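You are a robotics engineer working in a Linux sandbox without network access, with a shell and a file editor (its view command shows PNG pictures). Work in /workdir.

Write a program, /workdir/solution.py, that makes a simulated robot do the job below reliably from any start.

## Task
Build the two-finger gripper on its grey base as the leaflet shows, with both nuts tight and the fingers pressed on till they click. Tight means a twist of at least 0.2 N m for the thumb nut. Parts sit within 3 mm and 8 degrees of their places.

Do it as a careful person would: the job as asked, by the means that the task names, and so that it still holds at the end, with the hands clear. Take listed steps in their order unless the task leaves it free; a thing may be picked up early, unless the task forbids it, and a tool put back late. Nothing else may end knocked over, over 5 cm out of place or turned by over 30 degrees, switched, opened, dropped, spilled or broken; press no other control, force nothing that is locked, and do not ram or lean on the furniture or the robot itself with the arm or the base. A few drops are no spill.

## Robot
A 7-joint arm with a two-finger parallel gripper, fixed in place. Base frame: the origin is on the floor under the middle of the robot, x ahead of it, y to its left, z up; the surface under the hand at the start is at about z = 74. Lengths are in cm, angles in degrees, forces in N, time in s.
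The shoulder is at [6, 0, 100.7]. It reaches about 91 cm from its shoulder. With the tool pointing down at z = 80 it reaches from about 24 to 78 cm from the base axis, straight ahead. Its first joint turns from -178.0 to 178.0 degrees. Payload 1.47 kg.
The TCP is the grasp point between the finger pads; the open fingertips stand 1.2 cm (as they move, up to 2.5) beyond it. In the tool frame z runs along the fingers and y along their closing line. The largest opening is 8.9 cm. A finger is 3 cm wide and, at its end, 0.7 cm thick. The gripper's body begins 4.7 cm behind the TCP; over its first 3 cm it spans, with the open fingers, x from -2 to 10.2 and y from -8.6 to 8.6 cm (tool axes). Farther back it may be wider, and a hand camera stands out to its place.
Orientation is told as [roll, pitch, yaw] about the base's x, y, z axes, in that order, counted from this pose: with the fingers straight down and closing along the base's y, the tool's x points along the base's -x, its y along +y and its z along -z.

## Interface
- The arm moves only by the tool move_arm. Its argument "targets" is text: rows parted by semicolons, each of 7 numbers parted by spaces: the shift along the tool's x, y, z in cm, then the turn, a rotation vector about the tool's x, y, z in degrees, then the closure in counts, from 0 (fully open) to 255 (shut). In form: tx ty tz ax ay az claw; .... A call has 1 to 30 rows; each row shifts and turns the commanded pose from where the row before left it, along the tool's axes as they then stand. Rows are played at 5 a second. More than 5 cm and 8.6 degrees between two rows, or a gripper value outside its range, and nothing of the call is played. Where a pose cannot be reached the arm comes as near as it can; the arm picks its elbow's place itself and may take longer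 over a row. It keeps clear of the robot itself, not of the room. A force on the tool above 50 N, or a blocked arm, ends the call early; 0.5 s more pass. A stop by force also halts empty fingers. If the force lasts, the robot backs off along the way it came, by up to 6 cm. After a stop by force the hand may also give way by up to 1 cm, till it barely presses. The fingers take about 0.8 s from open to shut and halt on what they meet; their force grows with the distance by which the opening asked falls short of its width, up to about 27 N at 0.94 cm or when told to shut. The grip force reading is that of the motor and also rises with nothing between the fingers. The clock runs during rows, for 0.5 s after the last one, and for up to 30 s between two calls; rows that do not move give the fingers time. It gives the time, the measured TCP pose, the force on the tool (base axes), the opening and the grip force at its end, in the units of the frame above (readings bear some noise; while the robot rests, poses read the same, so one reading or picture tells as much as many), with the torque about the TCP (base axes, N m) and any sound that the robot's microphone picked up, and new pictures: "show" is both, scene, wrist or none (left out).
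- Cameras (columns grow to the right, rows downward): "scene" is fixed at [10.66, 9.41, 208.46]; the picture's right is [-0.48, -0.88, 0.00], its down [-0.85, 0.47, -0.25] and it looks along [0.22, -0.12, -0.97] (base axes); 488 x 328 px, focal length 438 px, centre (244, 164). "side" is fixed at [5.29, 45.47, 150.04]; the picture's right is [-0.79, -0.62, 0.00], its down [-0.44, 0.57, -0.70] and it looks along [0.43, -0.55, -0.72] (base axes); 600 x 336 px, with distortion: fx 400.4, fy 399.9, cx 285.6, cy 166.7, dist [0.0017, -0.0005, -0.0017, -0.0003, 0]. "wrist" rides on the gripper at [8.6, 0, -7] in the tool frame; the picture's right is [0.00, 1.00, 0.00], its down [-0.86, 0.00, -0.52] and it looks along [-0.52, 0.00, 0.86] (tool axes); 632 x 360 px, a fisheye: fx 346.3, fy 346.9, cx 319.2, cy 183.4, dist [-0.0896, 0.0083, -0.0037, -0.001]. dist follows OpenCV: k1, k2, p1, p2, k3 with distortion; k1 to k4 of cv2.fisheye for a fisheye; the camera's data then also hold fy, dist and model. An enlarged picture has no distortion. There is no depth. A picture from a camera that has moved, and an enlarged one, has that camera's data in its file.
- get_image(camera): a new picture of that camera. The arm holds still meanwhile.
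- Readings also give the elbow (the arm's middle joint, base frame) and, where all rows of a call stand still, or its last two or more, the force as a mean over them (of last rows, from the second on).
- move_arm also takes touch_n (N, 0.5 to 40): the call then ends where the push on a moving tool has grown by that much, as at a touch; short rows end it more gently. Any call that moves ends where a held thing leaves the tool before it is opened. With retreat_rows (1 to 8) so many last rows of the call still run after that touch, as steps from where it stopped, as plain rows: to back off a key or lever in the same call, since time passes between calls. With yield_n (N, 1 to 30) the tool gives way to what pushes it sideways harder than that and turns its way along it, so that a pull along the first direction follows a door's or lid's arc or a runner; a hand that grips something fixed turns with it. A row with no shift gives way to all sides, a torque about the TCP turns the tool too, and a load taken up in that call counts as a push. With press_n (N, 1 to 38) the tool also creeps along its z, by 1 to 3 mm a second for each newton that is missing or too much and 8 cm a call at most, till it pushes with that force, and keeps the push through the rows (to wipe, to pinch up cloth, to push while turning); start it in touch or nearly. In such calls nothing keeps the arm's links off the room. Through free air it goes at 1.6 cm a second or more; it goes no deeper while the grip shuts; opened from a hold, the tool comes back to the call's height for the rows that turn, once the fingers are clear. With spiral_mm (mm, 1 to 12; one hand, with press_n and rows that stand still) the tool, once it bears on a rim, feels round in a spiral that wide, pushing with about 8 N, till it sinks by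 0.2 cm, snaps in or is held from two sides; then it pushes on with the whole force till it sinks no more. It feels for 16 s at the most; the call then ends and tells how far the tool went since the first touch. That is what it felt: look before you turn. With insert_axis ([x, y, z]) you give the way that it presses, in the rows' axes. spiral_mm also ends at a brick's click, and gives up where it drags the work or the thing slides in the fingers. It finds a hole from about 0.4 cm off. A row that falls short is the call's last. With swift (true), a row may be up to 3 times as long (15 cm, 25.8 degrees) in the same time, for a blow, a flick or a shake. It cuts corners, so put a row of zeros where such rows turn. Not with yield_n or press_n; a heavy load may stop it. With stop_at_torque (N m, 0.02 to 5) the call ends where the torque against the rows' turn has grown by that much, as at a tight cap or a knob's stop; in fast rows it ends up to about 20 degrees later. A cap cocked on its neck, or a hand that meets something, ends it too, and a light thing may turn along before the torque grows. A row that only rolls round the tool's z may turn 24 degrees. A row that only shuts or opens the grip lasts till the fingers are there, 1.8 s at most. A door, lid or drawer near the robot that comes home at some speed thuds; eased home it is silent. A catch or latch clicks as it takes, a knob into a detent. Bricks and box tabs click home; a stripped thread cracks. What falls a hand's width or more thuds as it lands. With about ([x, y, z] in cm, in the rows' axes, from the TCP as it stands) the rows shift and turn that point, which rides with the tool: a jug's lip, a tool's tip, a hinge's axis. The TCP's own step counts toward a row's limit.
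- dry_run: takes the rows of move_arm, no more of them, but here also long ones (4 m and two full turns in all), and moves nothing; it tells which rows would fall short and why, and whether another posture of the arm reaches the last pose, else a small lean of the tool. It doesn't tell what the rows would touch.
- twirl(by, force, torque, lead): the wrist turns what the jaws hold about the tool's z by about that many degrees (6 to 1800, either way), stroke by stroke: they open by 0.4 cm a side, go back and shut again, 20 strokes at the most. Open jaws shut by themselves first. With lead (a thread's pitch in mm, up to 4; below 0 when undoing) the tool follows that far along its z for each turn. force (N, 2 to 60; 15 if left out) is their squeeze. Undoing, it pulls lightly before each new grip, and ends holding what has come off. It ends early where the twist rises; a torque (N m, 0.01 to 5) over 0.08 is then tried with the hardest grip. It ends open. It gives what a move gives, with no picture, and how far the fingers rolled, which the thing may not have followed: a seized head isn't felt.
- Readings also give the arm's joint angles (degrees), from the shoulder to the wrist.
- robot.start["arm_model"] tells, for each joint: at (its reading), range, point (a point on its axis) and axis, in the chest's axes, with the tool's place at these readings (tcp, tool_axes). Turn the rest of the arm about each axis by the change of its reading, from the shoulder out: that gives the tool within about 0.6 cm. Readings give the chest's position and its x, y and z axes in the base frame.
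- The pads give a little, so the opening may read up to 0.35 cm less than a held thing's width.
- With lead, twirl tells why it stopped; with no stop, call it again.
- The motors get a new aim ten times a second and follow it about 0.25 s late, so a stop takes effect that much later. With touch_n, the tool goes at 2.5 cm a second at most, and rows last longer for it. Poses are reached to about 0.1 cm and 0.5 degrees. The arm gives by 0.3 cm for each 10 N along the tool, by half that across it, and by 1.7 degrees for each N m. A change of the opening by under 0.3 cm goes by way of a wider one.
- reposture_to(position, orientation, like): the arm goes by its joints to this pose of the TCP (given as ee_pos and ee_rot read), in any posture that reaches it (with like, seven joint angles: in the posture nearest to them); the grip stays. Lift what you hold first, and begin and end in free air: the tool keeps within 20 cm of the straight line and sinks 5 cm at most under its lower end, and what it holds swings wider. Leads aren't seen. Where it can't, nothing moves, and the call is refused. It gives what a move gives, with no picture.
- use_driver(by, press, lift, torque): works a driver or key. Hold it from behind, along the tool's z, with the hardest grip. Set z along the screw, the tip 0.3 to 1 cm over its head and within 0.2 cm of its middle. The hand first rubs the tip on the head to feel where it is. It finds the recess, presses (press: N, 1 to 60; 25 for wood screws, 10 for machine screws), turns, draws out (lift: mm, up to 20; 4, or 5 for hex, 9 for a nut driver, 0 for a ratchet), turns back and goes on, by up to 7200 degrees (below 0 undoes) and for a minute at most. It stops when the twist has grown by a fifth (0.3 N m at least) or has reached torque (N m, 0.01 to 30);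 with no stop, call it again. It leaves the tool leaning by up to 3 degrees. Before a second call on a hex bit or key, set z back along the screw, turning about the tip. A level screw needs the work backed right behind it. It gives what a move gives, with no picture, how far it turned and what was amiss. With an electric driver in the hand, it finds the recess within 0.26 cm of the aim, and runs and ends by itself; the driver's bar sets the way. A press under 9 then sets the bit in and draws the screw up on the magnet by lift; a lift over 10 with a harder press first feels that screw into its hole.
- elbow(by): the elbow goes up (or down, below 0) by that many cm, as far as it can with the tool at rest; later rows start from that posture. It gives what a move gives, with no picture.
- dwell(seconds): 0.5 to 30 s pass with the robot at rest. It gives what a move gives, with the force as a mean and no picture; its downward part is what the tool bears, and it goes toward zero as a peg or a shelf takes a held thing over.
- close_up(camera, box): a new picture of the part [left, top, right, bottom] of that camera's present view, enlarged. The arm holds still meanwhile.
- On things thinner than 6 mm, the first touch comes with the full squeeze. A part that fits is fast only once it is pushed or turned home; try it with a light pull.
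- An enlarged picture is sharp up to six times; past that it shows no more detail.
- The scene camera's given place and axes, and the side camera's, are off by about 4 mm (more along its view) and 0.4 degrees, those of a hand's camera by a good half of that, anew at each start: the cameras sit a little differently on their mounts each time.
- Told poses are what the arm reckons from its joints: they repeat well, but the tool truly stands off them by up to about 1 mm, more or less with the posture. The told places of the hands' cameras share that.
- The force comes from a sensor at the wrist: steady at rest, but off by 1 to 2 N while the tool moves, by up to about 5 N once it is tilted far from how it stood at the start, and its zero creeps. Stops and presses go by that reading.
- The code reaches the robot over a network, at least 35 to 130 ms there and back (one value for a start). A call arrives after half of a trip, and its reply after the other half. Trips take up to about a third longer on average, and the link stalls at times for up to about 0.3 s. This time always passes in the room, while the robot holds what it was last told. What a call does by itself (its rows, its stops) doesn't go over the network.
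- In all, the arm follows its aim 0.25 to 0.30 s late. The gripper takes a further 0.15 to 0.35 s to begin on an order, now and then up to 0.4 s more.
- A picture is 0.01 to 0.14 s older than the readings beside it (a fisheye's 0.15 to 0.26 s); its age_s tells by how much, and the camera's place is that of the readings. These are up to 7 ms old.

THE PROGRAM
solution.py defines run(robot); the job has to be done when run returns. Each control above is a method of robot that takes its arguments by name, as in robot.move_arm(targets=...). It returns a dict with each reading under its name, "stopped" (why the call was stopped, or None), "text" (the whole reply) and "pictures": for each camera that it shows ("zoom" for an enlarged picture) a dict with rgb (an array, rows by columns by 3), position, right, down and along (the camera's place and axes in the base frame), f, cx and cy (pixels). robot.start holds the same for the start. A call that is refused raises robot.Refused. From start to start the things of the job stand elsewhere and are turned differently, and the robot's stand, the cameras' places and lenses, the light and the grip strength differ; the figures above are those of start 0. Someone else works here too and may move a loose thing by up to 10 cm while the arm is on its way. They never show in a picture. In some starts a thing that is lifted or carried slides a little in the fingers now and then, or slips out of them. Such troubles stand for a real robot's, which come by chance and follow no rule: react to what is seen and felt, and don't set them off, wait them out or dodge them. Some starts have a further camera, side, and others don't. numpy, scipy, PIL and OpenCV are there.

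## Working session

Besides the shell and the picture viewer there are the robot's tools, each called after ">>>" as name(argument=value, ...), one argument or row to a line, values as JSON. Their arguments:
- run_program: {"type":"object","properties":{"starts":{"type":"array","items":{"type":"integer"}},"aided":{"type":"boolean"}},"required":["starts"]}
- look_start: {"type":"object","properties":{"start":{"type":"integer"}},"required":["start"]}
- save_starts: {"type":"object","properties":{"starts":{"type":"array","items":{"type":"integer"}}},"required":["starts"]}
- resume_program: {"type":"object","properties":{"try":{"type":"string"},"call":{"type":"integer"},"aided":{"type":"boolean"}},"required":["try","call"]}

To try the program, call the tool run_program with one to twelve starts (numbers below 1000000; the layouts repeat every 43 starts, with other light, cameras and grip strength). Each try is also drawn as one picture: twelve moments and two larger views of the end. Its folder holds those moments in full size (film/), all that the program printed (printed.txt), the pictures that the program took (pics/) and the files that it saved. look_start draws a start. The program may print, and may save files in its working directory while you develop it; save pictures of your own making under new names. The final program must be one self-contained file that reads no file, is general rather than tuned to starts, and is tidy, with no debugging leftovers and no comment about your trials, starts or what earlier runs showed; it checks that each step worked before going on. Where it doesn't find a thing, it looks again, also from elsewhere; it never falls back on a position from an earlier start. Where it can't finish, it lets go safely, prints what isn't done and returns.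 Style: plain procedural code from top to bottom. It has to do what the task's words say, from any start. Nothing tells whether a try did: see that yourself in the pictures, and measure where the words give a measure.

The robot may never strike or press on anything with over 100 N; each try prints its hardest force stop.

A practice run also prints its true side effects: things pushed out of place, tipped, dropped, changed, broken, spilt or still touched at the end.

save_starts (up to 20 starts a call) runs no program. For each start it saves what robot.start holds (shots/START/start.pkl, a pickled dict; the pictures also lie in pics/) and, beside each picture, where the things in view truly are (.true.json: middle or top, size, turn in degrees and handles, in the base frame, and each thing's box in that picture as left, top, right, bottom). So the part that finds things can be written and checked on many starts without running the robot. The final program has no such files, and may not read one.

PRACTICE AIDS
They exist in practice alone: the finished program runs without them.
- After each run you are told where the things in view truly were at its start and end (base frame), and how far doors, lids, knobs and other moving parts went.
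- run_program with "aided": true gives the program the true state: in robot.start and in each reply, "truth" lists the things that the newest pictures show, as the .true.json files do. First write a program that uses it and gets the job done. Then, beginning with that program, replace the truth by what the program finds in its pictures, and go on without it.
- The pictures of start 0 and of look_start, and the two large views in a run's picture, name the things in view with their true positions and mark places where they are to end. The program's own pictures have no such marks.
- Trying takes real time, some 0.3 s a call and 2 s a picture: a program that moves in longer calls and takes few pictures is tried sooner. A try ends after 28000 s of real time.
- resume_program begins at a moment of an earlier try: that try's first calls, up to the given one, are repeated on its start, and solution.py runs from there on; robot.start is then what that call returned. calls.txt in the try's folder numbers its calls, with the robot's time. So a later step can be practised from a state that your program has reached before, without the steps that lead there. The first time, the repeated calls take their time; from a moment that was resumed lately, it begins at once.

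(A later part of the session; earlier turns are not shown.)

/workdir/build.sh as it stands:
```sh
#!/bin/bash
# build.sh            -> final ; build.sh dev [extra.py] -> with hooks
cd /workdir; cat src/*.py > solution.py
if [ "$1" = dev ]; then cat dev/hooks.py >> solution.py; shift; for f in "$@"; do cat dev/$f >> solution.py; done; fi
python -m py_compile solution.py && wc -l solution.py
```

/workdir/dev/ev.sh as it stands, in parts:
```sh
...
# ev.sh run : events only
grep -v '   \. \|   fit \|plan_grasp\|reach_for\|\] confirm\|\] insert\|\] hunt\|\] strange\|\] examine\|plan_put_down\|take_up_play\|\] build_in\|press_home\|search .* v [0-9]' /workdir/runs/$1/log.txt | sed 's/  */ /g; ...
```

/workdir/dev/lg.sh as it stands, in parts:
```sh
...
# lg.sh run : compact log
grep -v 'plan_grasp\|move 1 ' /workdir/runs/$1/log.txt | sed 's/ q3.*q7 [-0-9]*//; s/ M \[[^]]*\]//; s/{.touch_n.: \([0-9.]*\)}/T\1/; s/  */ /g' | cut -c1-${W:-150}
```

```bash
cd /workdir; for s in 24 34 40 42; do echo "== $s"; grep "GEAR" runs/036_start$s/log.txt | sed 's/ t[0-9]*\]/]/; s/motor([^)]*)//; s/GEAR //' | grep "pinion(.*,6\.[2-4]" | sed -E 's/,[0-9]+\.[0-9] y/ y/g; s/pinion/P/; s/slide/S/g; s/finger/F/g; s/sleeve/V/g; s/  +/ /g' | awk '{k=$0; sub(/^[^P]*P/,"",k); if (k!=p) print; p=k}' | cut -c1-170 | awk 'NR%2==1' | head -22; done
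```

```text
== 24
[202] confirm P(-0.06,0.05 y1.0)
[241] line_up P(-0.02,0.10 y1.0) S(1.40,-1.74 y0.0)
[248] confirm P(-0.04,0.09 y3.0) S(1.37,-1.61 y0.0)
[289] line_up P(-0.04,0.12 y3.0) S(1.37,-1.58 y0.0) S(-1.17,1.67 y0.0)
[297] plan_grasp P(0.00,0.10 y3.0) S(1.35,-1.53 y0.0) S(-1.27,1.80 y0.0)
[330] plan_grasp P(-0.06,0.09 y1.0) S(1.35,-1.60 y0.0) S(-1.34,1.79 y0.0)
[406] confirm P(-0.03,0.01 y1.0) S(1.38,-1.69 y0.0) S(-1.30,1.71 y0.0)
[419] line_up P(-0.06,0.09 y1.0) S(1.35,-1.61 y0.0) S(-1.33,1.79 y0.0)
[487] confirm P(-0.02,0.05 y1.0) S(1.32,-1.72 y0.0) S(-1.30,1.75 y0.0)
[498] line_up P(-0.03,0.06 y1.0) S(1.31,-1.71 y0.0) S(-1.31,1.75 y0.0) F(-1.73,0.90 y0.0)
[505] confirm P(-0.00,0.04 y-2.0) S(1.27,-1.66 y1.0) S(-1.14,1.74 y0.0) F(-1.77,0.96 y0.0)
[516] line_up P(0.05,0.13 y1.0) S(1.40,-1.64 y0.0) S(-1.22,1.82 y0.0) F(-1.79,0.98 y0.0) F(1.96,-0.93 y-1.0)
[520] line_up P(0.18,0.11 y3.0) S(1.52,-1.66 y0.0) S(-1.16,1.73 y0.0) F(-1.66,0.95 y1.0) F(2.02,-0.88 y0.0)
[527] confirm P(0.12,0.06 y-1.0) S(1.32,-1.57 y0.0) S(-1.15,1.76 y0.0) F(-1.65,0.98 y1.0) F(1.89,-0.86 y-1.0)
[538] line_up P(0.17,0.05 y-1.0) S(1.37,-1.58 y0.0) S(-1.11,1.75 y0.0) V(1.93,-0.02 y0.0) F(-1.60,0.97 y1.0) F(1.93,-0.87 y-1.0)
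[548] confirm P(0.09,0.10 y4.0) S(1.44,-1.67 y0.0) S(-1.25,1.73 y0.0) V(2.00,0.03 y0.0) F(-1.82,1.02 y1.0) F(1.93,-0.89 y0.0)
== 34
[173] insert P(-0.14,0.03 y1.0)
[187] line_up P(-0.18,0.04 y1.0) S(1.17,-1.73 y0.0)
[195] plan_grasp P(-0.16,0.06 y0.0) S(1.11,-1.63 y1.0)
[208] confirm P(-0.27,-0.03 y-1.0) S(1.07,-1.65 y1.0) S(-1.41,1.67 y0.0)
[225] confirm P(-0.12,-0.02 y-1.0) S(1.01,-1.72 y1.0) S(-1.39,1.68 y0.0)
[243] tighten P(-0.04,-0.03 y-1.0) S(1.09,-1.73 y1.0) S(-1.31,1.67 y0.0)
[307] plan_grasp P(-0.06,-0.06 y-1.0) S(1.07,-1.76 y1.0) S(-1.34,1.64 y0.0)
[384] confirm P(-0.07,-0.09 y-1.0) S(1.06,-1.79 y1.0) S(-1.34,1.60 y0.0)
[395] line_up P(-0.08,-0.08 y-1.0) S(1.05,-1.77 y1.0) S(-1.35,1.62 y0.0) F(-1.92,0.91 y0.0)
[401] confirm P(-0.11,-0.04 y-2.0) S(1.02,-1.73 y1.0) S(-1.39,1.66 y1.0) F(-1.88,0.88 y1.0)
[425] line_up P(-0.13,-0.04 y-2.0) S(1.00,-1.74 y1.0) S(-1.41,1.65 y1.0) F(1.71,-0.89 y1.0) F(-1.90,0.87 y1.0)
[435] confirm P(-0.08,-0.01 y-1.0) S(1.19,-1.70 y1.0) S(-1.35,1.69 y1.0) F(1.69,-0.93 y2.0) F(-1.85,0.91 y1.0)
[446] line_up P(-0.11,-0.03 y-1.0) S(1.16,-1.73 y1.0) V(1.87,-0.03 y1.0) S(-1.39,1.67 y1.0) F(1.65,-0.95 y2.0) F(-1.88,0.89 y1.0)
[456] confirm P(-0.10,-0.04 y0.0) S(1.24,-1.81 y1.0) V(1.73,-0.18 y1.0) S(-1.38,1.66 y1.0) F(1.73,-1.03 y1.0) F(-1.87,0.88 y1.0)
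[467] line_up P(-0.10,-0.06 y0.0) S(1.24,-1.83 y1.0) V(1.73,-0.20 y1.0) S(-1.38,1.63 y1.0) V(-1.87,-0.13 y1.0) F(1.73,-1.05 y1.0) F(-1.87,0.86 y1.0)
[477] confirm P(-0.09,-0.09 y0.0) S(1.26,-1.85 y0.0) V(1.75,-0.23 y1.0) S(-1.36,1.61 y0.0) V(-1.86,-0.02 y0.0) F(1.75,-1.08 y1.0) F(-1.86,0.83 y1.0)
== 40
[169] confirm P(0.00,0.10 y-1.0)
[180] line_up P(-0.01,0.11 y-1.0) S(-1.31,1.71 y0.0)
[188] plan_grasp P(-0.01,0.17 y0.0) S(-1.21,1.87 y0.0)
[215] confirm P(0.04,0.15 y0.0) S(1.34,-1.45 y0.0) S(-1.16,1.85 y0.0)
[232] confirm P(-0.02,0.15 y0.0) S(1.28,-1.55 y0.0) S(-1.22,1.85 y0.0)
[250] tighten P(-0.04,0.15 y0.0) S(1.26,-1.55 y0.0) S(-1.24,1.85 y0.0)
[314] plan_grasp P(0.04,0.11 y0.0) S(1.34,-1.59 y0.0) S(-1.16,1.81 y-1.0)
[416] confirm P(0.06,0.10 y0.0) S(1.36,-1.60 y0.0) S(-1.14,1.80 y0.0)
[427] line_up P(0.08,0.10 y0.0) S(1.38,-1.60 y0.0) S(-1.12,1.80 y0.0) F(1.88,-0.90 y0.0)
[437] confirm P(0.09,0.13 y-2.0) S(1.19,-1.57 y0.0) S(-1.21,1.83 y0.0) F(1.79,-0.77 y-1.0)
[448] line_up P(0.14,0.11 y-2.0) S(1.24,-1.59 y0.0) S(-1.16,1.81 y0.0) F(1.84,-0.79 y-1.0) F(-1.86,0.91 y0.0)
[453] take_up_play P(0.00,0.13 y-2.0) S(1.10,-1.57 y0.0) S(-1.30,1.83 y0.0) F(1.70,-0.77 y-1.0) F(-1.80,1.03 y2.0)
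[459] plan_grasp P(0.00,0.15 y-2.0) S(1.10,-1.55 y0.0) S(-1.30,1.85 y0.0) F(1.70,-0.75 y-1.0) F(-1.80,1.15 y2.0)
[472] insert P(-0.02,0.14 y-3.0) S(1.18,-1.56 y0.0) S(-1.12,1.94 y0.0) V(-1.52,0.24 y1.0) F(1.78,-0.86 y-1.0) F(-1.62,1.14 y2.0)
[480] plan_grasp P(0.03,0.15 y-3.0) S(1.23,-1.55 y0.0) S(-1.07,1.95 y0.0) V(-1.57,0.25 y0.0) F(1.83,-0.85 y-1.0) F(-1.57,1.15 y2.0)
[491] take_up_play P(0.02,0.12 y-3.0) S(1.22,-1.58 y0.0) V(1.92,0.22 y-2.0) S(-1.08,1.92 y0.0) V(-1.58,0.22 y0.0) F(1.82,-0.78 y-2.0) F(-1.58,1.12 y2.0)
[498] final_check P(0.00,0.13 y-3.0) S(1.20,-1.57 y0.0) V(1.90,0.13 y0.0) S(-1.10,1.93 y0.0) V(-1.60,0.23 y0.0) F(1.80,-0.87 y-2.0) F(-1.60,1.13 y2.0)
== 42
[285] confirm P(0.01,-0.06 y1.0)
[296] line_up P(0.02,-0.10 y1.0) S(1.36,-1.73 y0.0)
[304] plan_grasp P(-0.04,0.02 y1.0) S(1.23,-1.68 y0.0)
[330] confirm P(0.06,-0.09 y0.0) S(-1.15,1.68 y0.0) S(1.26,-1.71 y0.0)
[376] insert P(-0.04,-0.10 y-1.0) S(-1.31,1.59 y0.0) S(1.23,-1.80 y0.0)
[382] plan_grasp P(-0.00,-0.07 y-1.0) S(-1.27,1.63 y0.0) S(1.20,-1.84 y0.0)
[458] confirm P(0.00,-0.11 y-1.0) S(-1.27,1.59 y0.0) S(1.20,-1.73 y0.0)
[477] tighten P(0.02,-0.17 y-1.0) S(-1.25,1.53 y0.0) S(1.23,-1.79 y0.0)
[541] plan_grasp P(0.04,-0.18 y-1.0) S(-1.23,1.52 y0.0) S(1.24,-1.81 y0.0)
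[554] insert P(0.02,-0.15 y-1.0) S(-1.26,1.55 y0.0) S(1.22,-1.78 y0.0) F(1.79,-0.93 y2.0)
[562] plan_grasp P(-0.01,-0.12 y0.0) S(-1.28,1.57 y0.0) S(1.19,-1.75 y-1.0) F(1.76,-1.04 y1.0)
[573] take_up_play P(-0.04,-0.17 y0.0) S(-1.31,1.53 y0.0) S(1.16,-1.80 y-1.0) F(1.73,-1.09 y1.0) F(-1.88,0.82 y1.0)
[579] plan_grasp P(0.01,-0.16 y0.0) S(-1.27,1.53 y0.0) S(1.21,-1.79 y-1.0) F(1.77,-1.08 y1.0) F(-1.83,0.83 y1.0)
[590] take_up_play P(0.01,-0.16 y0.0) S(-1.26,1.54 y0.0) S(1.21,-1.79 y-1.0) V(1.78,0.05 y2.0) F(1.78,-0.94 y1.0) F(-1.83,0.83 y1.0)
[597] plan_grasp P(-0.03,-0.13 y0.0) S(-1.30,1.57 y0.0) S(1.17,-1.75 y-1.0) V(1.74,-0.06 y1.0) F(1.74,-1.05 y1.0) F(-1.87,0.86 y1.0)
[610] insert P(-0.08,-0.06 y2.0) S(-1.35,1.64 y-1.0) V(-1.99,0.01 y0.0) S(1.19,-1.76 y-1.0) V(1.76,-0.06 y1.0) F(1.76,-1.05 y2.0) F(-1.92,0.93 y0.0)
[618] final_check P(-0.06,-0.07 y2.0) S(-1.33,1.63 y0.0) V(-1.89,-0.07 y0.0) S(1.22,-1.77 y-1.0) V(1.78,-0.07 y1.0) F(1.78,-1.06 y2.0) F(-1.89,0.92 y0.0)
```

```bash
cd /workdir && n=$(grep -n "TROUBLE the sleeve" runs/036_start24/log.txt | head -1 | cut -d: -f1); sed -n "$((n-22)),$((n+6))p" runs/036_start24/log.txt | grep -v GEAR | sed 's/ q3.*q7 [-0-9]*//; s/ M \[[^]]*\]//; s/  */ /g' | cut -c1-220
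```

```text
[548 t1171] fit base_to_cover v 112 0.68 [-0.02 -0.04 0. ] [0. 0. 0.1]
[548 t1171] fit sleeve v 112 0.68 [ 0.1 -0.09 0.06] [ 0. 0. -0.3]
[548 t1171] TRUTH sleeve [ -5.22 -17.75 1.22] yaw -9.0 tilt 0 [74.0, 76.4]
[548 t1171] TRUTH sleeve [ 1.99 0.07 12.42] yaw -180.0 tilt 0 [85.2, 87.6]
[548 t1171] take sleeve
[548 t1171] plan_grasp sleeve
[548 t1171] -> -5.18 -17.82 3.38 | -0.0 -0.0 -99.0 1.5 [0. 0. 0.8] True p0 r0 stretch 29.4 danger 11
[549 t1173] . repo -5.18 -17.90 18.06 F [0.2, 0.3, -0.6] w 3.31 g 0.2 
[550 t1175] . move 2 -5.17 -17.78 18.05 F [0.15, 0.32, -0.02] w 2.81 g 0.1 
[551 t1175] search sleeve v 113 [0.83, 0.82, 0.23, 0.09] [ 0.03 -0.01 -0.03]
[551 t1175] plan_grasp sleeve
[551 t1175] -> -5.15 -17.81 3.35 | -0.0 -0.0 -99.1 1.5 [0. 0. 0.8] True p0 r0 stretch 29.4 danger 11
[551 t1175] reach_for sleeve
[552 t1181] . move 15 {'touch_n': 6} -5.21 -17.85 5.90 F [0.28, 0.33, 0.01] w 2.81 g 0.0 
[553 t1184] . move 11 {'touch_n': 5} -5.20 -17.78 3.28 F [0.2, 0.23, -0.1] w 2.81 g 0.1 
[554 t1184] fit sleeve v 114 0.82 [-0.06 0.04 -0.02] [-0.3 0.1 0. ]
[555 t1186] . move 2 -5.20 -17.78 3.28 F [0.14, 0.32, -0.16] w 1.51 g 28.2 
[555 t1186] build_in
[555 t1186] line_up 0 180
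[556 t1188] . move 10 -5.17 -17.81 18.83 F [-0.2, 0.22, 0.11] w 0.0 g 21.7 heard: thud, thud
[556 t1188] TROUBLE the sleeve has slipped out of the fingers
[556 t1188] TRUTH sleeve [-13.56 -40.38 -68.68] yaw 137.0 tilt 97 [4.4, 6.2]
[556 t1188] TRUTH sleeve [ 1.99 0.07 12.42] yaw -180.0 tilt 0 [85.2, 87.6]
[557 t1189] . move 3 -5.17 -17.83 18.80 F [-0.03, 0.54, -0.02] w 0.0 g 22.3 stopped in row 1: the held thing left the tool
[557 t1189] find_again sleeve
[558 t1191] . move 2 -5.17 -17.83 18.80 F [-0.05, 0.38, 0.03] w 8.89 g 0.1 
[559 t1193] . repo 0.71 -14.37 22.94 F [0.4, 0.8, 0.1] w 8.89 g 0.0 
```

```bash
cd /workdir && n=$(grep -n "build_in" runs/036_start40/log.txt | tail -2 | head -1 | cut -d: -f1); sed -n "$n,\$p" runs/036_start40/log.txt | grep -v "plan_grasp s\|search\|TRUTH" | sed -E 's/ q3.*q7 [-0-9]*//; s/ M \[[^]]*\]//; s/ t[0-9]*\]/]/; s/,[0-9]+\.[0-9] y/ y/g; s/pinion\(/P(/; s/slide\(/S(/g; s/finger\(/F(/g; s/sleeve\(/V(/g; s/motor\(/M(/; s/  +/ /g' | cut -c1-190 | head -90
```

```text
[463] build_in
[463] line_up 0 180
[464] . move 10 -17.53 -12.93 18.53 F [-0.53, 0.29, -0.17] w 2.28 g 28.9 
[465] . repo -1.99 -0.03 18.51 F [-0.4, 0.2, 0.0] w 2.28 g 27.8 
[466] . move 4 {'touch_n': 6} -1.85 -0.02 17.09 F [-0.38, 0.41, -0.31] w 2.28 g 28.3 
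[467] GEAR line_up M(0.00,0.15 y0.0) P(0.00,0.15 y-2.0) S(1.10,-1.55 y0.0) S(-1.30,1.85 y0.0) V(-1.70,-0.05 y0.0) F(1.70,-0.75 y-1.0) F(-1.80,1.15 y2.0)
[467] fit sleeve v 93 0.87 [-0.09 -0.13 0.02] [ 0.7 -0. -0.3]
[467] fit sleeve v 93 0.87 [-0.09 -0.12 0.02] [ 0.4 -0.1 -0.6]
[467] fit base_to_cover v 93 0.68 [ 0.01 -0.02 0. ] [ 0. 0. -0.1]
[467] fit finger v 93 0.89 [0. 0.02 0.01] [ 0. 0. -0.]
[468] . move 4 {'touch_n': 5} -1.89 0.11 16.76 F [-0.44, 0.44, -0.38] w 2.28 g 27.8 
[468] insert
[469] . move 16 {'touch_n': 6} -1.86 0.17 16.18 F [-0.6, 0.4, -0.2] w 2.28 g 27.9 stopped in row 6: touch
[470] . move 2 {'press_n': 9, 'spiral_mm': 2.5} -1.65 0.26 14.46 F [-3.18, -0.67, 7.2] w 2.28 g 27.6 the tool went since the first touch: [0.07, -0.26, 0.01]
[471] . move 4 {'touch_n': 6} -1.63 0.26 14.45 F [-5.26, 3.02, 11.21] w 2.28 g 27.9 
[472] GEAR insert M(-0.02,0.14 y0.0) P(-0.02,0.14 y-3.0) S(1.18,-1.56 y0.0) S(-1.12,1.94 y0.0) V(-1.52,0.24 y1.0) F(1.78,-0.86 y-1.0) F(-1.62,1.14 y2.0)
[472] fit sleeve v 94 0.86 [ 0.02 -0.01 -0.01] [ 0.5 -0.4 1.3]
[472] fit sleeve v 94 0.88 [ 0.01 -0.01 -0.01] [ 0.2 -0.3 1. ]
[472] take_up_play sleeve 0
[473] GEAR take_up_play M(-0.02,0.14 y0.0) P(-0.02,0.14 y-3.0) S(1.18,-1.56 y0.0) S(-1.12,1.94 y0.0) V(-1.52,0.24 y1.0) F(1.78,-0.86 y-1.0) F(-1.62,1.14 y2.0)
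[473] fit base_to_cover v 95 0.69 [0. 0.01 0. ] [0. 0. 0.1]
[473] fit sleeve v 95 0.86 [ 0. -0.01 -0.01] [ 0. 0. -0.]
[474] . move 10 {'touch_n': 3} -1.66 0.19 14.46 F [-1.0, 0.3, 0.4] w 2.28 g 28.6 stopped in row 8: touch
[475] . move 2 -1.66 0.19 14.46 F [-0.59, 0.35, -0.34] w 3.32 g 0.1 
[475] confirm sleeve 0
[476] . move 4 -1.70 0.17 18.08 F [-0.76, 0.43, -0.15] w 3.32 g 0.0 
[477] GEAR confirm M(-0.01,0.14 y0.0) P(-0.01,0.14 y-3.0) S(1.19,-1.56 y0.0) S(-1.11,1.94 y0.0) V(-1.61,0.24 y0.0) F(1.79,-0.86 y-1.0) F(-1.61,1.14 y2.0)
[477] fit base_to_cover v 96 0.65 [-0.01 0.04 0. ] [ 0. 0. -0.1]
[477] fit sleeve v 96 0.88 [ 0.08 -0.24 0.06] [0. 0. 0.2]
[477] take sleeve
[477] -> -8.87 -8.24 3.35 | 0.0 0.0 9.8 2.3 [0. 0. 0.8] True p0 r0 stretch 29.0 danger 12
[478] . repo -8.91 -8.28 18.13 F [-0.7, 0.4, 0.0] w 3.32 g 0.2 
[479] . move 2 -8.86 -8.19 18.11 F [-0.61, 0.41, -0.04] w 3.6 g 0.1 
[480] GEAR plan_grasp M(0.03,0.15 y0.0) P(0.03,0.15 y-3.0) S(1.23,-1.55 y0.0) S(-1.07,1.95 y0.0) V(-1.57,0.25 y0.0) F(1.83,-0.85 y-1.0) F(-1.57,1.15 y2.0)
[480] -> -8.84 -8.26 3.38 | 0.0 0.0 9.0 2.3 [0. 0. 0.8] True p0 r0 stretch 29.0 danger 13
[480] reach_for sleeve
[481] . move 15 {'touch_n': 6} -8.86 -8.22 5.96 F [-0.62, 0.38, -0.22] w 3.6 g 0.1 
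[482] . move 11 {'touch_n': 5} -8.88 -8.20 3.32 F [-0.5, 0.61, -0.09] w 3.6 g 0.1 
[483] GEAR reach_for M(0.03,0.15 y0.0) P(0.03,0.15 y-3.0) S(1.23,-1.55 y0.0) S(-1.07,1.95 y0.0) V(-1.57,0.25 y0.0) F(1.83,-0.85 y-1.0) F(-1.57,1.15 y2.0)
[483] fit sleeve v 98 0.90 [ 0.01 -0.03 -0.01] [-0.3 -0.1 0.1]
[484] . move 2 -8.88 -8.20 3.32 F [-0.62, 0.57, -0.02] w 2.28 g 27.3 
[484] build_in
[484] line_up 1 180
[485] . move 10 -8.90 -8.26 18.82 F [-0.78, 0.47, -0.01] w 2.28 g 28.0 
[486] . repo 1.86 0.06 18.83 F [-1.0, 0.6, -0.1] w 2.28 g 27.5 
[487] . move 4 {'touch_n': 6} 1.82 0.02 17.02 F [-0.69, 0.59, -0.27] w 2.28 g 27.8 
[488] GEAR line_up M(0.03,0.15 y0.0) P(0.03,0.15 y-3.0) S(1.23,-1.55 y0.0) V(1.83,0.05 y0.0) S(-1.07,1.95 y0.0) V(-1.57,0.25 y0.0) F(1.83,-0.85 y-1.0) F(-1.57,1.15 y2.0)
[488] fit sleeve v 99 0.65 [-0.05 -0.11 0.04] [-0.1 -0.2 0.3]
[488] fit sleeve v 99 0.80 [-0.04 0.08 0.03] [ 0. -0.3 0.1]
[488] fit base_to_cover v 99 0.66 [ 0.03 -0. 0. ] [0. 0. 0.1]
[488] fit finger v 99 0.77 [-0.02 -0. 0. ] [ 0. 0. -0.8]
[489] . move 3 {'touch_n': 5} 1.86 0.05 16.80 F [-0.62, 0.41, -0.16] w 2.28 g 28.0 
[489] insert
[490] . move 16 {'touch_n': 6} 1.87 0.17 14.44 F [-0.73, 0.64, 4.65] w 2.28 g 28.3 
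[490] take_up_play sleeve 1
[491] GEAR take_up_play M(0.02,0.12 y0.0) P(0.02,0.12 y-3.0) S(1.22,-1.58 y0.0) V(1.92,0.22 y-2.0) S(-1.08,1.92 y0.0) V(-1.58,0.22 y0.0) F(1.82,-0.78 y-2.0) F(-1.58,1.12 y2.0)
[491] fit base_to_cover v 100 0.64 [-0.02 0.02 0. ] [0. 0. 0.]
[491] fit sleeve v 100 0.71 [ 0. -0.02 -0.02] [0. 0. 0.1]
[492] . move 5 {'touch_n': 3} 1.88 0.05 14.44 F [-0.13, 1.43, 4.71] w 2.28 g 27.8 
[493] . move 2 1.88 0.05 14.44 F [-0.65, 0.83, -0.22] w 3.32 g 0.0 
[493] confirm sleeve 1
[494] . move 5 1.86 -0.08 18.21 F [-0.92, 0.56, -0.2] w 3.32 g 0.1 
[495] GEAR confirm M(0.04,0.13 y0.0) P(0.04,0.13 y-3.0) S(1.24,-1.57 y0.0) V(1.94,0.13 y0.0) S(-1.06,1.93 y0.0) V(-1.56,0.23 y0.0) F(1.84,-0.87 y-2.0) F(-1.56,1.13 y2.0)
[495] fit base_to_cover v 101 0.69 [-0. -0.04 0. ] [0. 0. 0.]
[495] fit sleeve v 101 0.75 [-0.03 -0.01 0.06] [ 0. 0. -0.1]
[495] final_check
[496] . repo 1.74 1.44 25.85 F [-1.0, 0.4, 0.2] w 3.32 g 0.0 
[497] . move 1 1.73 1.42 25.81 F [-0.87, 0.44, -0.14] w 3.32 g 0.1 
[498] GEAR final_check M(0.00,0.13 y0.0) P(0.00,0.13 y-3.0) S(1.20,-1.57 y0.0) V(1.90,0.13 y0.0) S(-1.10,1.93 y0.0) V(-1.60,0.23 y0.0) F(1.80,-0.87 y-2.0) F(-1.60,1.13 y2.0)
[499] . repo -0.14 2.25 25.86 F [-0.9, 0.6, -0.2] w 3.32 g 0.0 
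[500] . move 1 -0.13 2.25 25.86 F [-0.9, 0.77, -0.24] w 3.32 g 0.0 
[501] GEAR final_check M(0.00,0.13 y0.0) P(0.00,0.13 y-3.0) S(1.20,-1.57 y0.0) V(1.90,0.13 y0.0) S(-1.10,1.93 y0.0) V(-1.60,0.23 y0.0) F(1.80,-0.87 y-2.0) F(-1.60,1.13 y2.0)
[502] . repo -1.92 1.13 25.81 F [-0.6, 0.5, -0.4] w 3.32 g 0.0 
[503] . move 1 -1.92 1.14 25.83 F [-0.65, 0.59, -0.21] w 3.32 g 0.1 
[504] GEAR final_check M(0.00,0.13 y0.0) P(0.00,0.13 y-3.0) S(1.20,-1.57 y0.0) V(1.90,0.13 y0.0) S(-1.10,1.93 y0.0) V(-1.60,0.23 y0.0) F(1.80,-0.87 y-2.0) F(-1.60,1.13 y2.0)
[504] fit base_to_cover v 102 0.76 [-0. 0.03 0. ] [ 0. 0. -0.1]
[504] fit base_to_cover v 103 0.62 [0.02 0.02 0. ] [ 0. 0. -0.]
[504] fit base_to_cover v 104 0.75 [-0.03 -0. 0. ] [ 0. 0. -0.]
[504] fit cover v 102 0.77 [-0.02 -0.05 -0.11] [ 0.1 0.6 -0. ]
[504] fit nut v 102 0.76 [ 0.01 -0.01 -0.04] [ 0. 0.3 -0. ]
[504] fit nut v 102 0.76 [-0.02 -0.01 -0.04] [-0.1 0.3 0. ]
[504] fit finger v 102 0.76 [-0. -0.04 -0. ] [-0.2 -0.1 -0.2]
[504] fit finger v 102 0.80 [-0.01 -0.21 -0.05] [-0. -0.2 0.3]
[504] fit sleeve v 102 0.71 [-0. -0. -0.01] [0.3 0.1 0.1]
[504] fit sleeve v 102 0.69 [-0.03 -0.05 -0.02] [ 0. 0. -0.1]
[505] . move 6 -1.85 1.13 35.84 F [-0.92, 0.6, -0.07] w 3.32 g 0.0 
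[505] END rss 424 cpu 66
```

```bash
cd /workdir && ./build.sh && cmp solution.py final_23of23.py && cmp solution.py runs/035_start42/solution.py && echo identical
```

```text
1797 solution.py
identical
```

>>> run_program(
  starts=[500001,612345,731007],
  aided=false,
)

```text
start 500001: the program ran to its end; ended at 1152 s after 546 calls; force stops 0; side effects: none; picture: runs/037_start500001/film.png
truly, at the start (base frame, cm): gear motor middle [61.7, 29.9, 76.8], turned 121.0 degrees; gear case middle [55.2, 18.0, 74.9], turned 123.0 degrees; brass pinion middle [55.9, -5.8, 75.1], turned 142.0 degrees; slotted cover middle [56.7, -18.2, 75.4], turned -77.0 degrees; spacer tube middle [58.8, 3.3, 75.8], turned -122.0 degrees; guide roller middle [40.7, -1.2, 74.6], turned -5.0 degrees; toothed slide middle [27.1, 6.7, 75.6], turned 108.0 degrees; finger sleeve middle [40.7, 11.8, 75.2], turned -81.0 degrees; spacer tube middle [39.5, 28.0, 75.8], turned 169.0 degrees; guide roller middle [35.0, -8.3, 74.6], turned -106.0 degrees; toothed slide middle [30.6, -4.2, 75.6], turned -175.0 degrees; finger sleeve middle [36.1, 20.4, 75.2], turned -89.0 degrees; thumb nut middle [40.4, 22.4, 75.2], turned 84.0 degrees; gripper finger middle [47.7, -11.0, 77.1], turned -93.0 degrees; thumb nut middle [45.3, 30.9, 75.2], turned 86.0 degrees; gripper finger middle [33.1, 37.0, 77.1], turned -148.0 degrees
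truly, at the end (base frame, cm): gear motor middle [49.0, 3.1, 77.8], turned 90.0 degrees; gear case middle [49.0, 3.0, 79.5], turned -90.0 degrees; brass pinion middle [49.0, 3.1, 80.3], turned 3.0 degrees; slotted cover middle [49.0, 3.0, 80.6], turned 90.0 degrees; spacer tube middle [49.0, -2.6, 76.8], turned 103.0 degrees; guide roller middle [49.0, -2.6, 79.7], turned 56.0 degrees; toothed slide middle [47.3, 1.7, 80.7], turned 90.0 degrees; finger sleeve middle [49.0, 1.2, 86.4], turned 91.0 degrees; spacer tube middle [49.0, 8.6, 76.8], turned -176.0 degrees; guide roller middle [49.0, 8.6, 79.8], turned 42.0 degrees; toothed slide middle [50.7, 4.3, 80.8], turned -90.0 degrees; finger sleeve middle [49.1, 4.9, 86.4], turned -90.0 degrees; thumb nut middle [49.0, 8.6, 82.0], turned 122.0 degrees; gripper finger middle [48.1, 1.2, 84.1], turned 90.0 degrees; thumb nut middle [49.0, -2.6, 82.0], turned -101.0 degrees; gripper finger middle [50.0, 4.9, 84.1], turned -91.0 degrees
Trying again: the pinion is no longer where it was.
Trying again: the finger has slipped out of the fingers.
The gripper is built.

start 612345: the program ran to its end; ended at 1078 s after 527 calls; force stops 0; side effects: none; picture: runs/037_start612345/film.png
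truly, at the start (base frame, cm): gear motor middle [41.5, 65.6, 76.8], turned -128.0 degrees; gear case middle [27.4, 63.2, 74.9], turned 39.0 degrees; brass pinion middle [54.1, 35.4, 75.1], turned -116.0 degrees; slotted cover middle [64.6, 38.5, 75.4], turned -24.0 degrees; spacer tube middle [18.2, 55.6, 75.8], turned -3.0 degrees; guide roller middle [45.3, 62.0, 74.6], turned -51.0 degrees; toothed slide middle [62.3, 22.6, 75.6], turned 23.0 degrees; finger sleeve middle [42.2, 42.0, 75.2], turned -73.0 degrees; spacer tube middle [37.1, 39.8, 75.8], turned 178.0 degrees; guide roller middle [10.1, 72.4, 74.6], turned -34.0 degrees; toothed slide middle [51.4, 30.0, 75.6], turned 151.0 degrees; finger sleeve middle [36.5, 48.1, 75.2], turned -44.0 degrees; thumb nut middle [30.9, 55.4, 75.2], turned 0.0 degrees; gripper finger middle [56.4, 62.2, 77.1], turned 41.0 degrees; thumb nut middle [38.2, 60.0, 75.2], turned 94.0 degrees; gripper finger middle [41.2, 33.9, 77.1], turned 110.0 degrees
truly, at the end (base frame, cm): gear motor middle [46.6, 50.9, 77.8], turned -45.0 degrees; gear case middle [46.7, 50.9, 79.5], turned 135.0 degrees; brass pinion middle [46.6, 50.9, 80.3], turned -45.0 degrees; slotted cover middle [46.7, 50.9, 80.6], turned 135.0 degrees; spacer tube middle [42.7, 54.9, 76.8], turned 57.0 degrees; guide roller middle [42.7, 54.8, 79.7], turned 8.0 degrees; toothed slide middle [46.3, 48.8, 80.8], turned 135.0 degrees; finger sleeve middle [47.9, 49.6, 86.4], turned 135.0 degrees; spacer tube middle [50.7, 46.9, 76.8], turned 134.0 degrees; guide roller middle [50.6, 46.9, 79.8], turned 153.0 degrees; toothed slide middle [46.9, 53.0, 80.7], turned -46.0 degrees; finger sleeve middle [45.4, 52.2, 86.4], turned -45.0 degrees; thumb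 nut middle [42.7, 54.9, 82.0], turned -15.0 degrees; gripper finger middle [47.2, 49.0, 84.1], turned 135.0 degrees; thumb nut middle [50.6, 47.0, 82.0], turned -46.0 degrees; gripper finger middle [46.0, 52.9, 84.1], turned -45.0 degrees
The gripper is built.

start 731007: the program ran to its end; ended at 1252 s after 608 calls; force stops 0; side effects: none; picture: runs/037_start731007/film.png
truly, at the start (base frame, cm): gear motor middle [27.1, 46.4, 76.8], turned 44.0 degrees; gear case middle [35.9, 59.3, 74.9], turned -10.0 degrees; brass pinion middle [51.6, 9.3, 75.1], turned -6.0 degrees; slotted cover middle [58.9, 28.4, 75.4], turned -67.0 degrees; spacer tube middle [8.3, 55.3, 75.8], turned 118.0 degrees; guide roller middle [53.4, 38.4, 74.6], turned 58.0 degrees; toothed slide middle [47.9, 51.1, 75.6], turned -75.0 degrees; finger sleeve middle [36.5, 22.6, 75.2], turned -31.0 degrees; spacer tube middle [17.2, 46.6, 75.8], turned 161.0 degrees; guide roller middle [32.1, 41.2, 74.6], turned 160.0 degrees; toothed slide middle [38.2, 31.7, 75.6], turned 126.0 degrees; finger sleeve middle [24.0, 29.8, 75.2], turned -54.0 degrees; thumb nut middle [21.0, 35.0, 75.2], turned -7.0 degrees; gripper finger middle [31.4, 27.5, 77.1], turned -141.0 degrees; thumb nut middle [10.3, 43.6, 75.2], turned 75.0 degrees; gripper finger middle [52.6, 43.9, 77.1], turned -19.0 degrees
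truly, at the end (base frame, cm): gear motor middle [43.2, 40.3, 77.8], turned 45.0 degrees; gear case middle [43.1, 40.3, 79.5], turned 135.0 degrees; brass pinion middle [43.2, 40.3, 80.3], turned 139.0 degrees; slotted cover middle [43.1, 40.3, 80.6], turned -45.0 degrees; spacer tube middle [39.2, 44.3, 76.8], turned -167.0 degrees; guide roller middle [47.1, 36.3, 79.8], turned 177.0 degrees; toothed slide middle [43.4, 42.4, 80.7], turned -46.0 degrees; finger sleeve middle [41.9, 41.6, 86.4], turned 135.0 degrees; spacer tube middle [47.1, 36.3, 76.8], turned 118.0 degrees; guide roller middle [39.2, 44.2, 79.7], turned 101.0 degrees; toothed slide middle [42.9, 38.1, 80.8], turned 135.0 degrees; finger sleeve middle [44.4, 38.9, 86.4], turned 136.0 degrees; thumb nut middle [39.2, 44.3, 82.0], turned -32.0 degrees; gripper finger middle [42.5, 42.2, 84.1], turned -44.0 degrees; thumb nut middle [47.1, 36.3, 82.0], turned -16.0 degrees; gripper finger middle [43.8, 38.3, 84.1], turned 136.0 degrees
Trying again: the spacer has slipped out of the fingers.
Trying again: the finger has slipped out of the fingers.
The gripper is built.
```

```bash
cd /workdir && cmp solution.py runs/037_start731007/solution.py && echo same && ls -d runs/03[2-57]_start* | wc -l && cat runs/03[2-57]_start*/printed.txt | sed -E 's/the (spacer|motor|case|roller|pinion|slide|cover|nut|finger|sleeve)( |\.)/the PART\2/' | sort | uniq -c; echo "tries with a slip: $(grep -l slipped runs/03[2-57]_start*/printed.txt | wc -l)"
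```

```text
same
26
     26 The gripper is built.
      2 Trying again: the PART doesn't sit right.
     24 Trying again: the PART has slipped out of the fingers.
      4 Trying again: the PART is no longer where it was.
      2 Trying again: the arm doesn't get there.
      1 Trying again: the fingers don't close properly on the PART.
tries with a slip: 14
```

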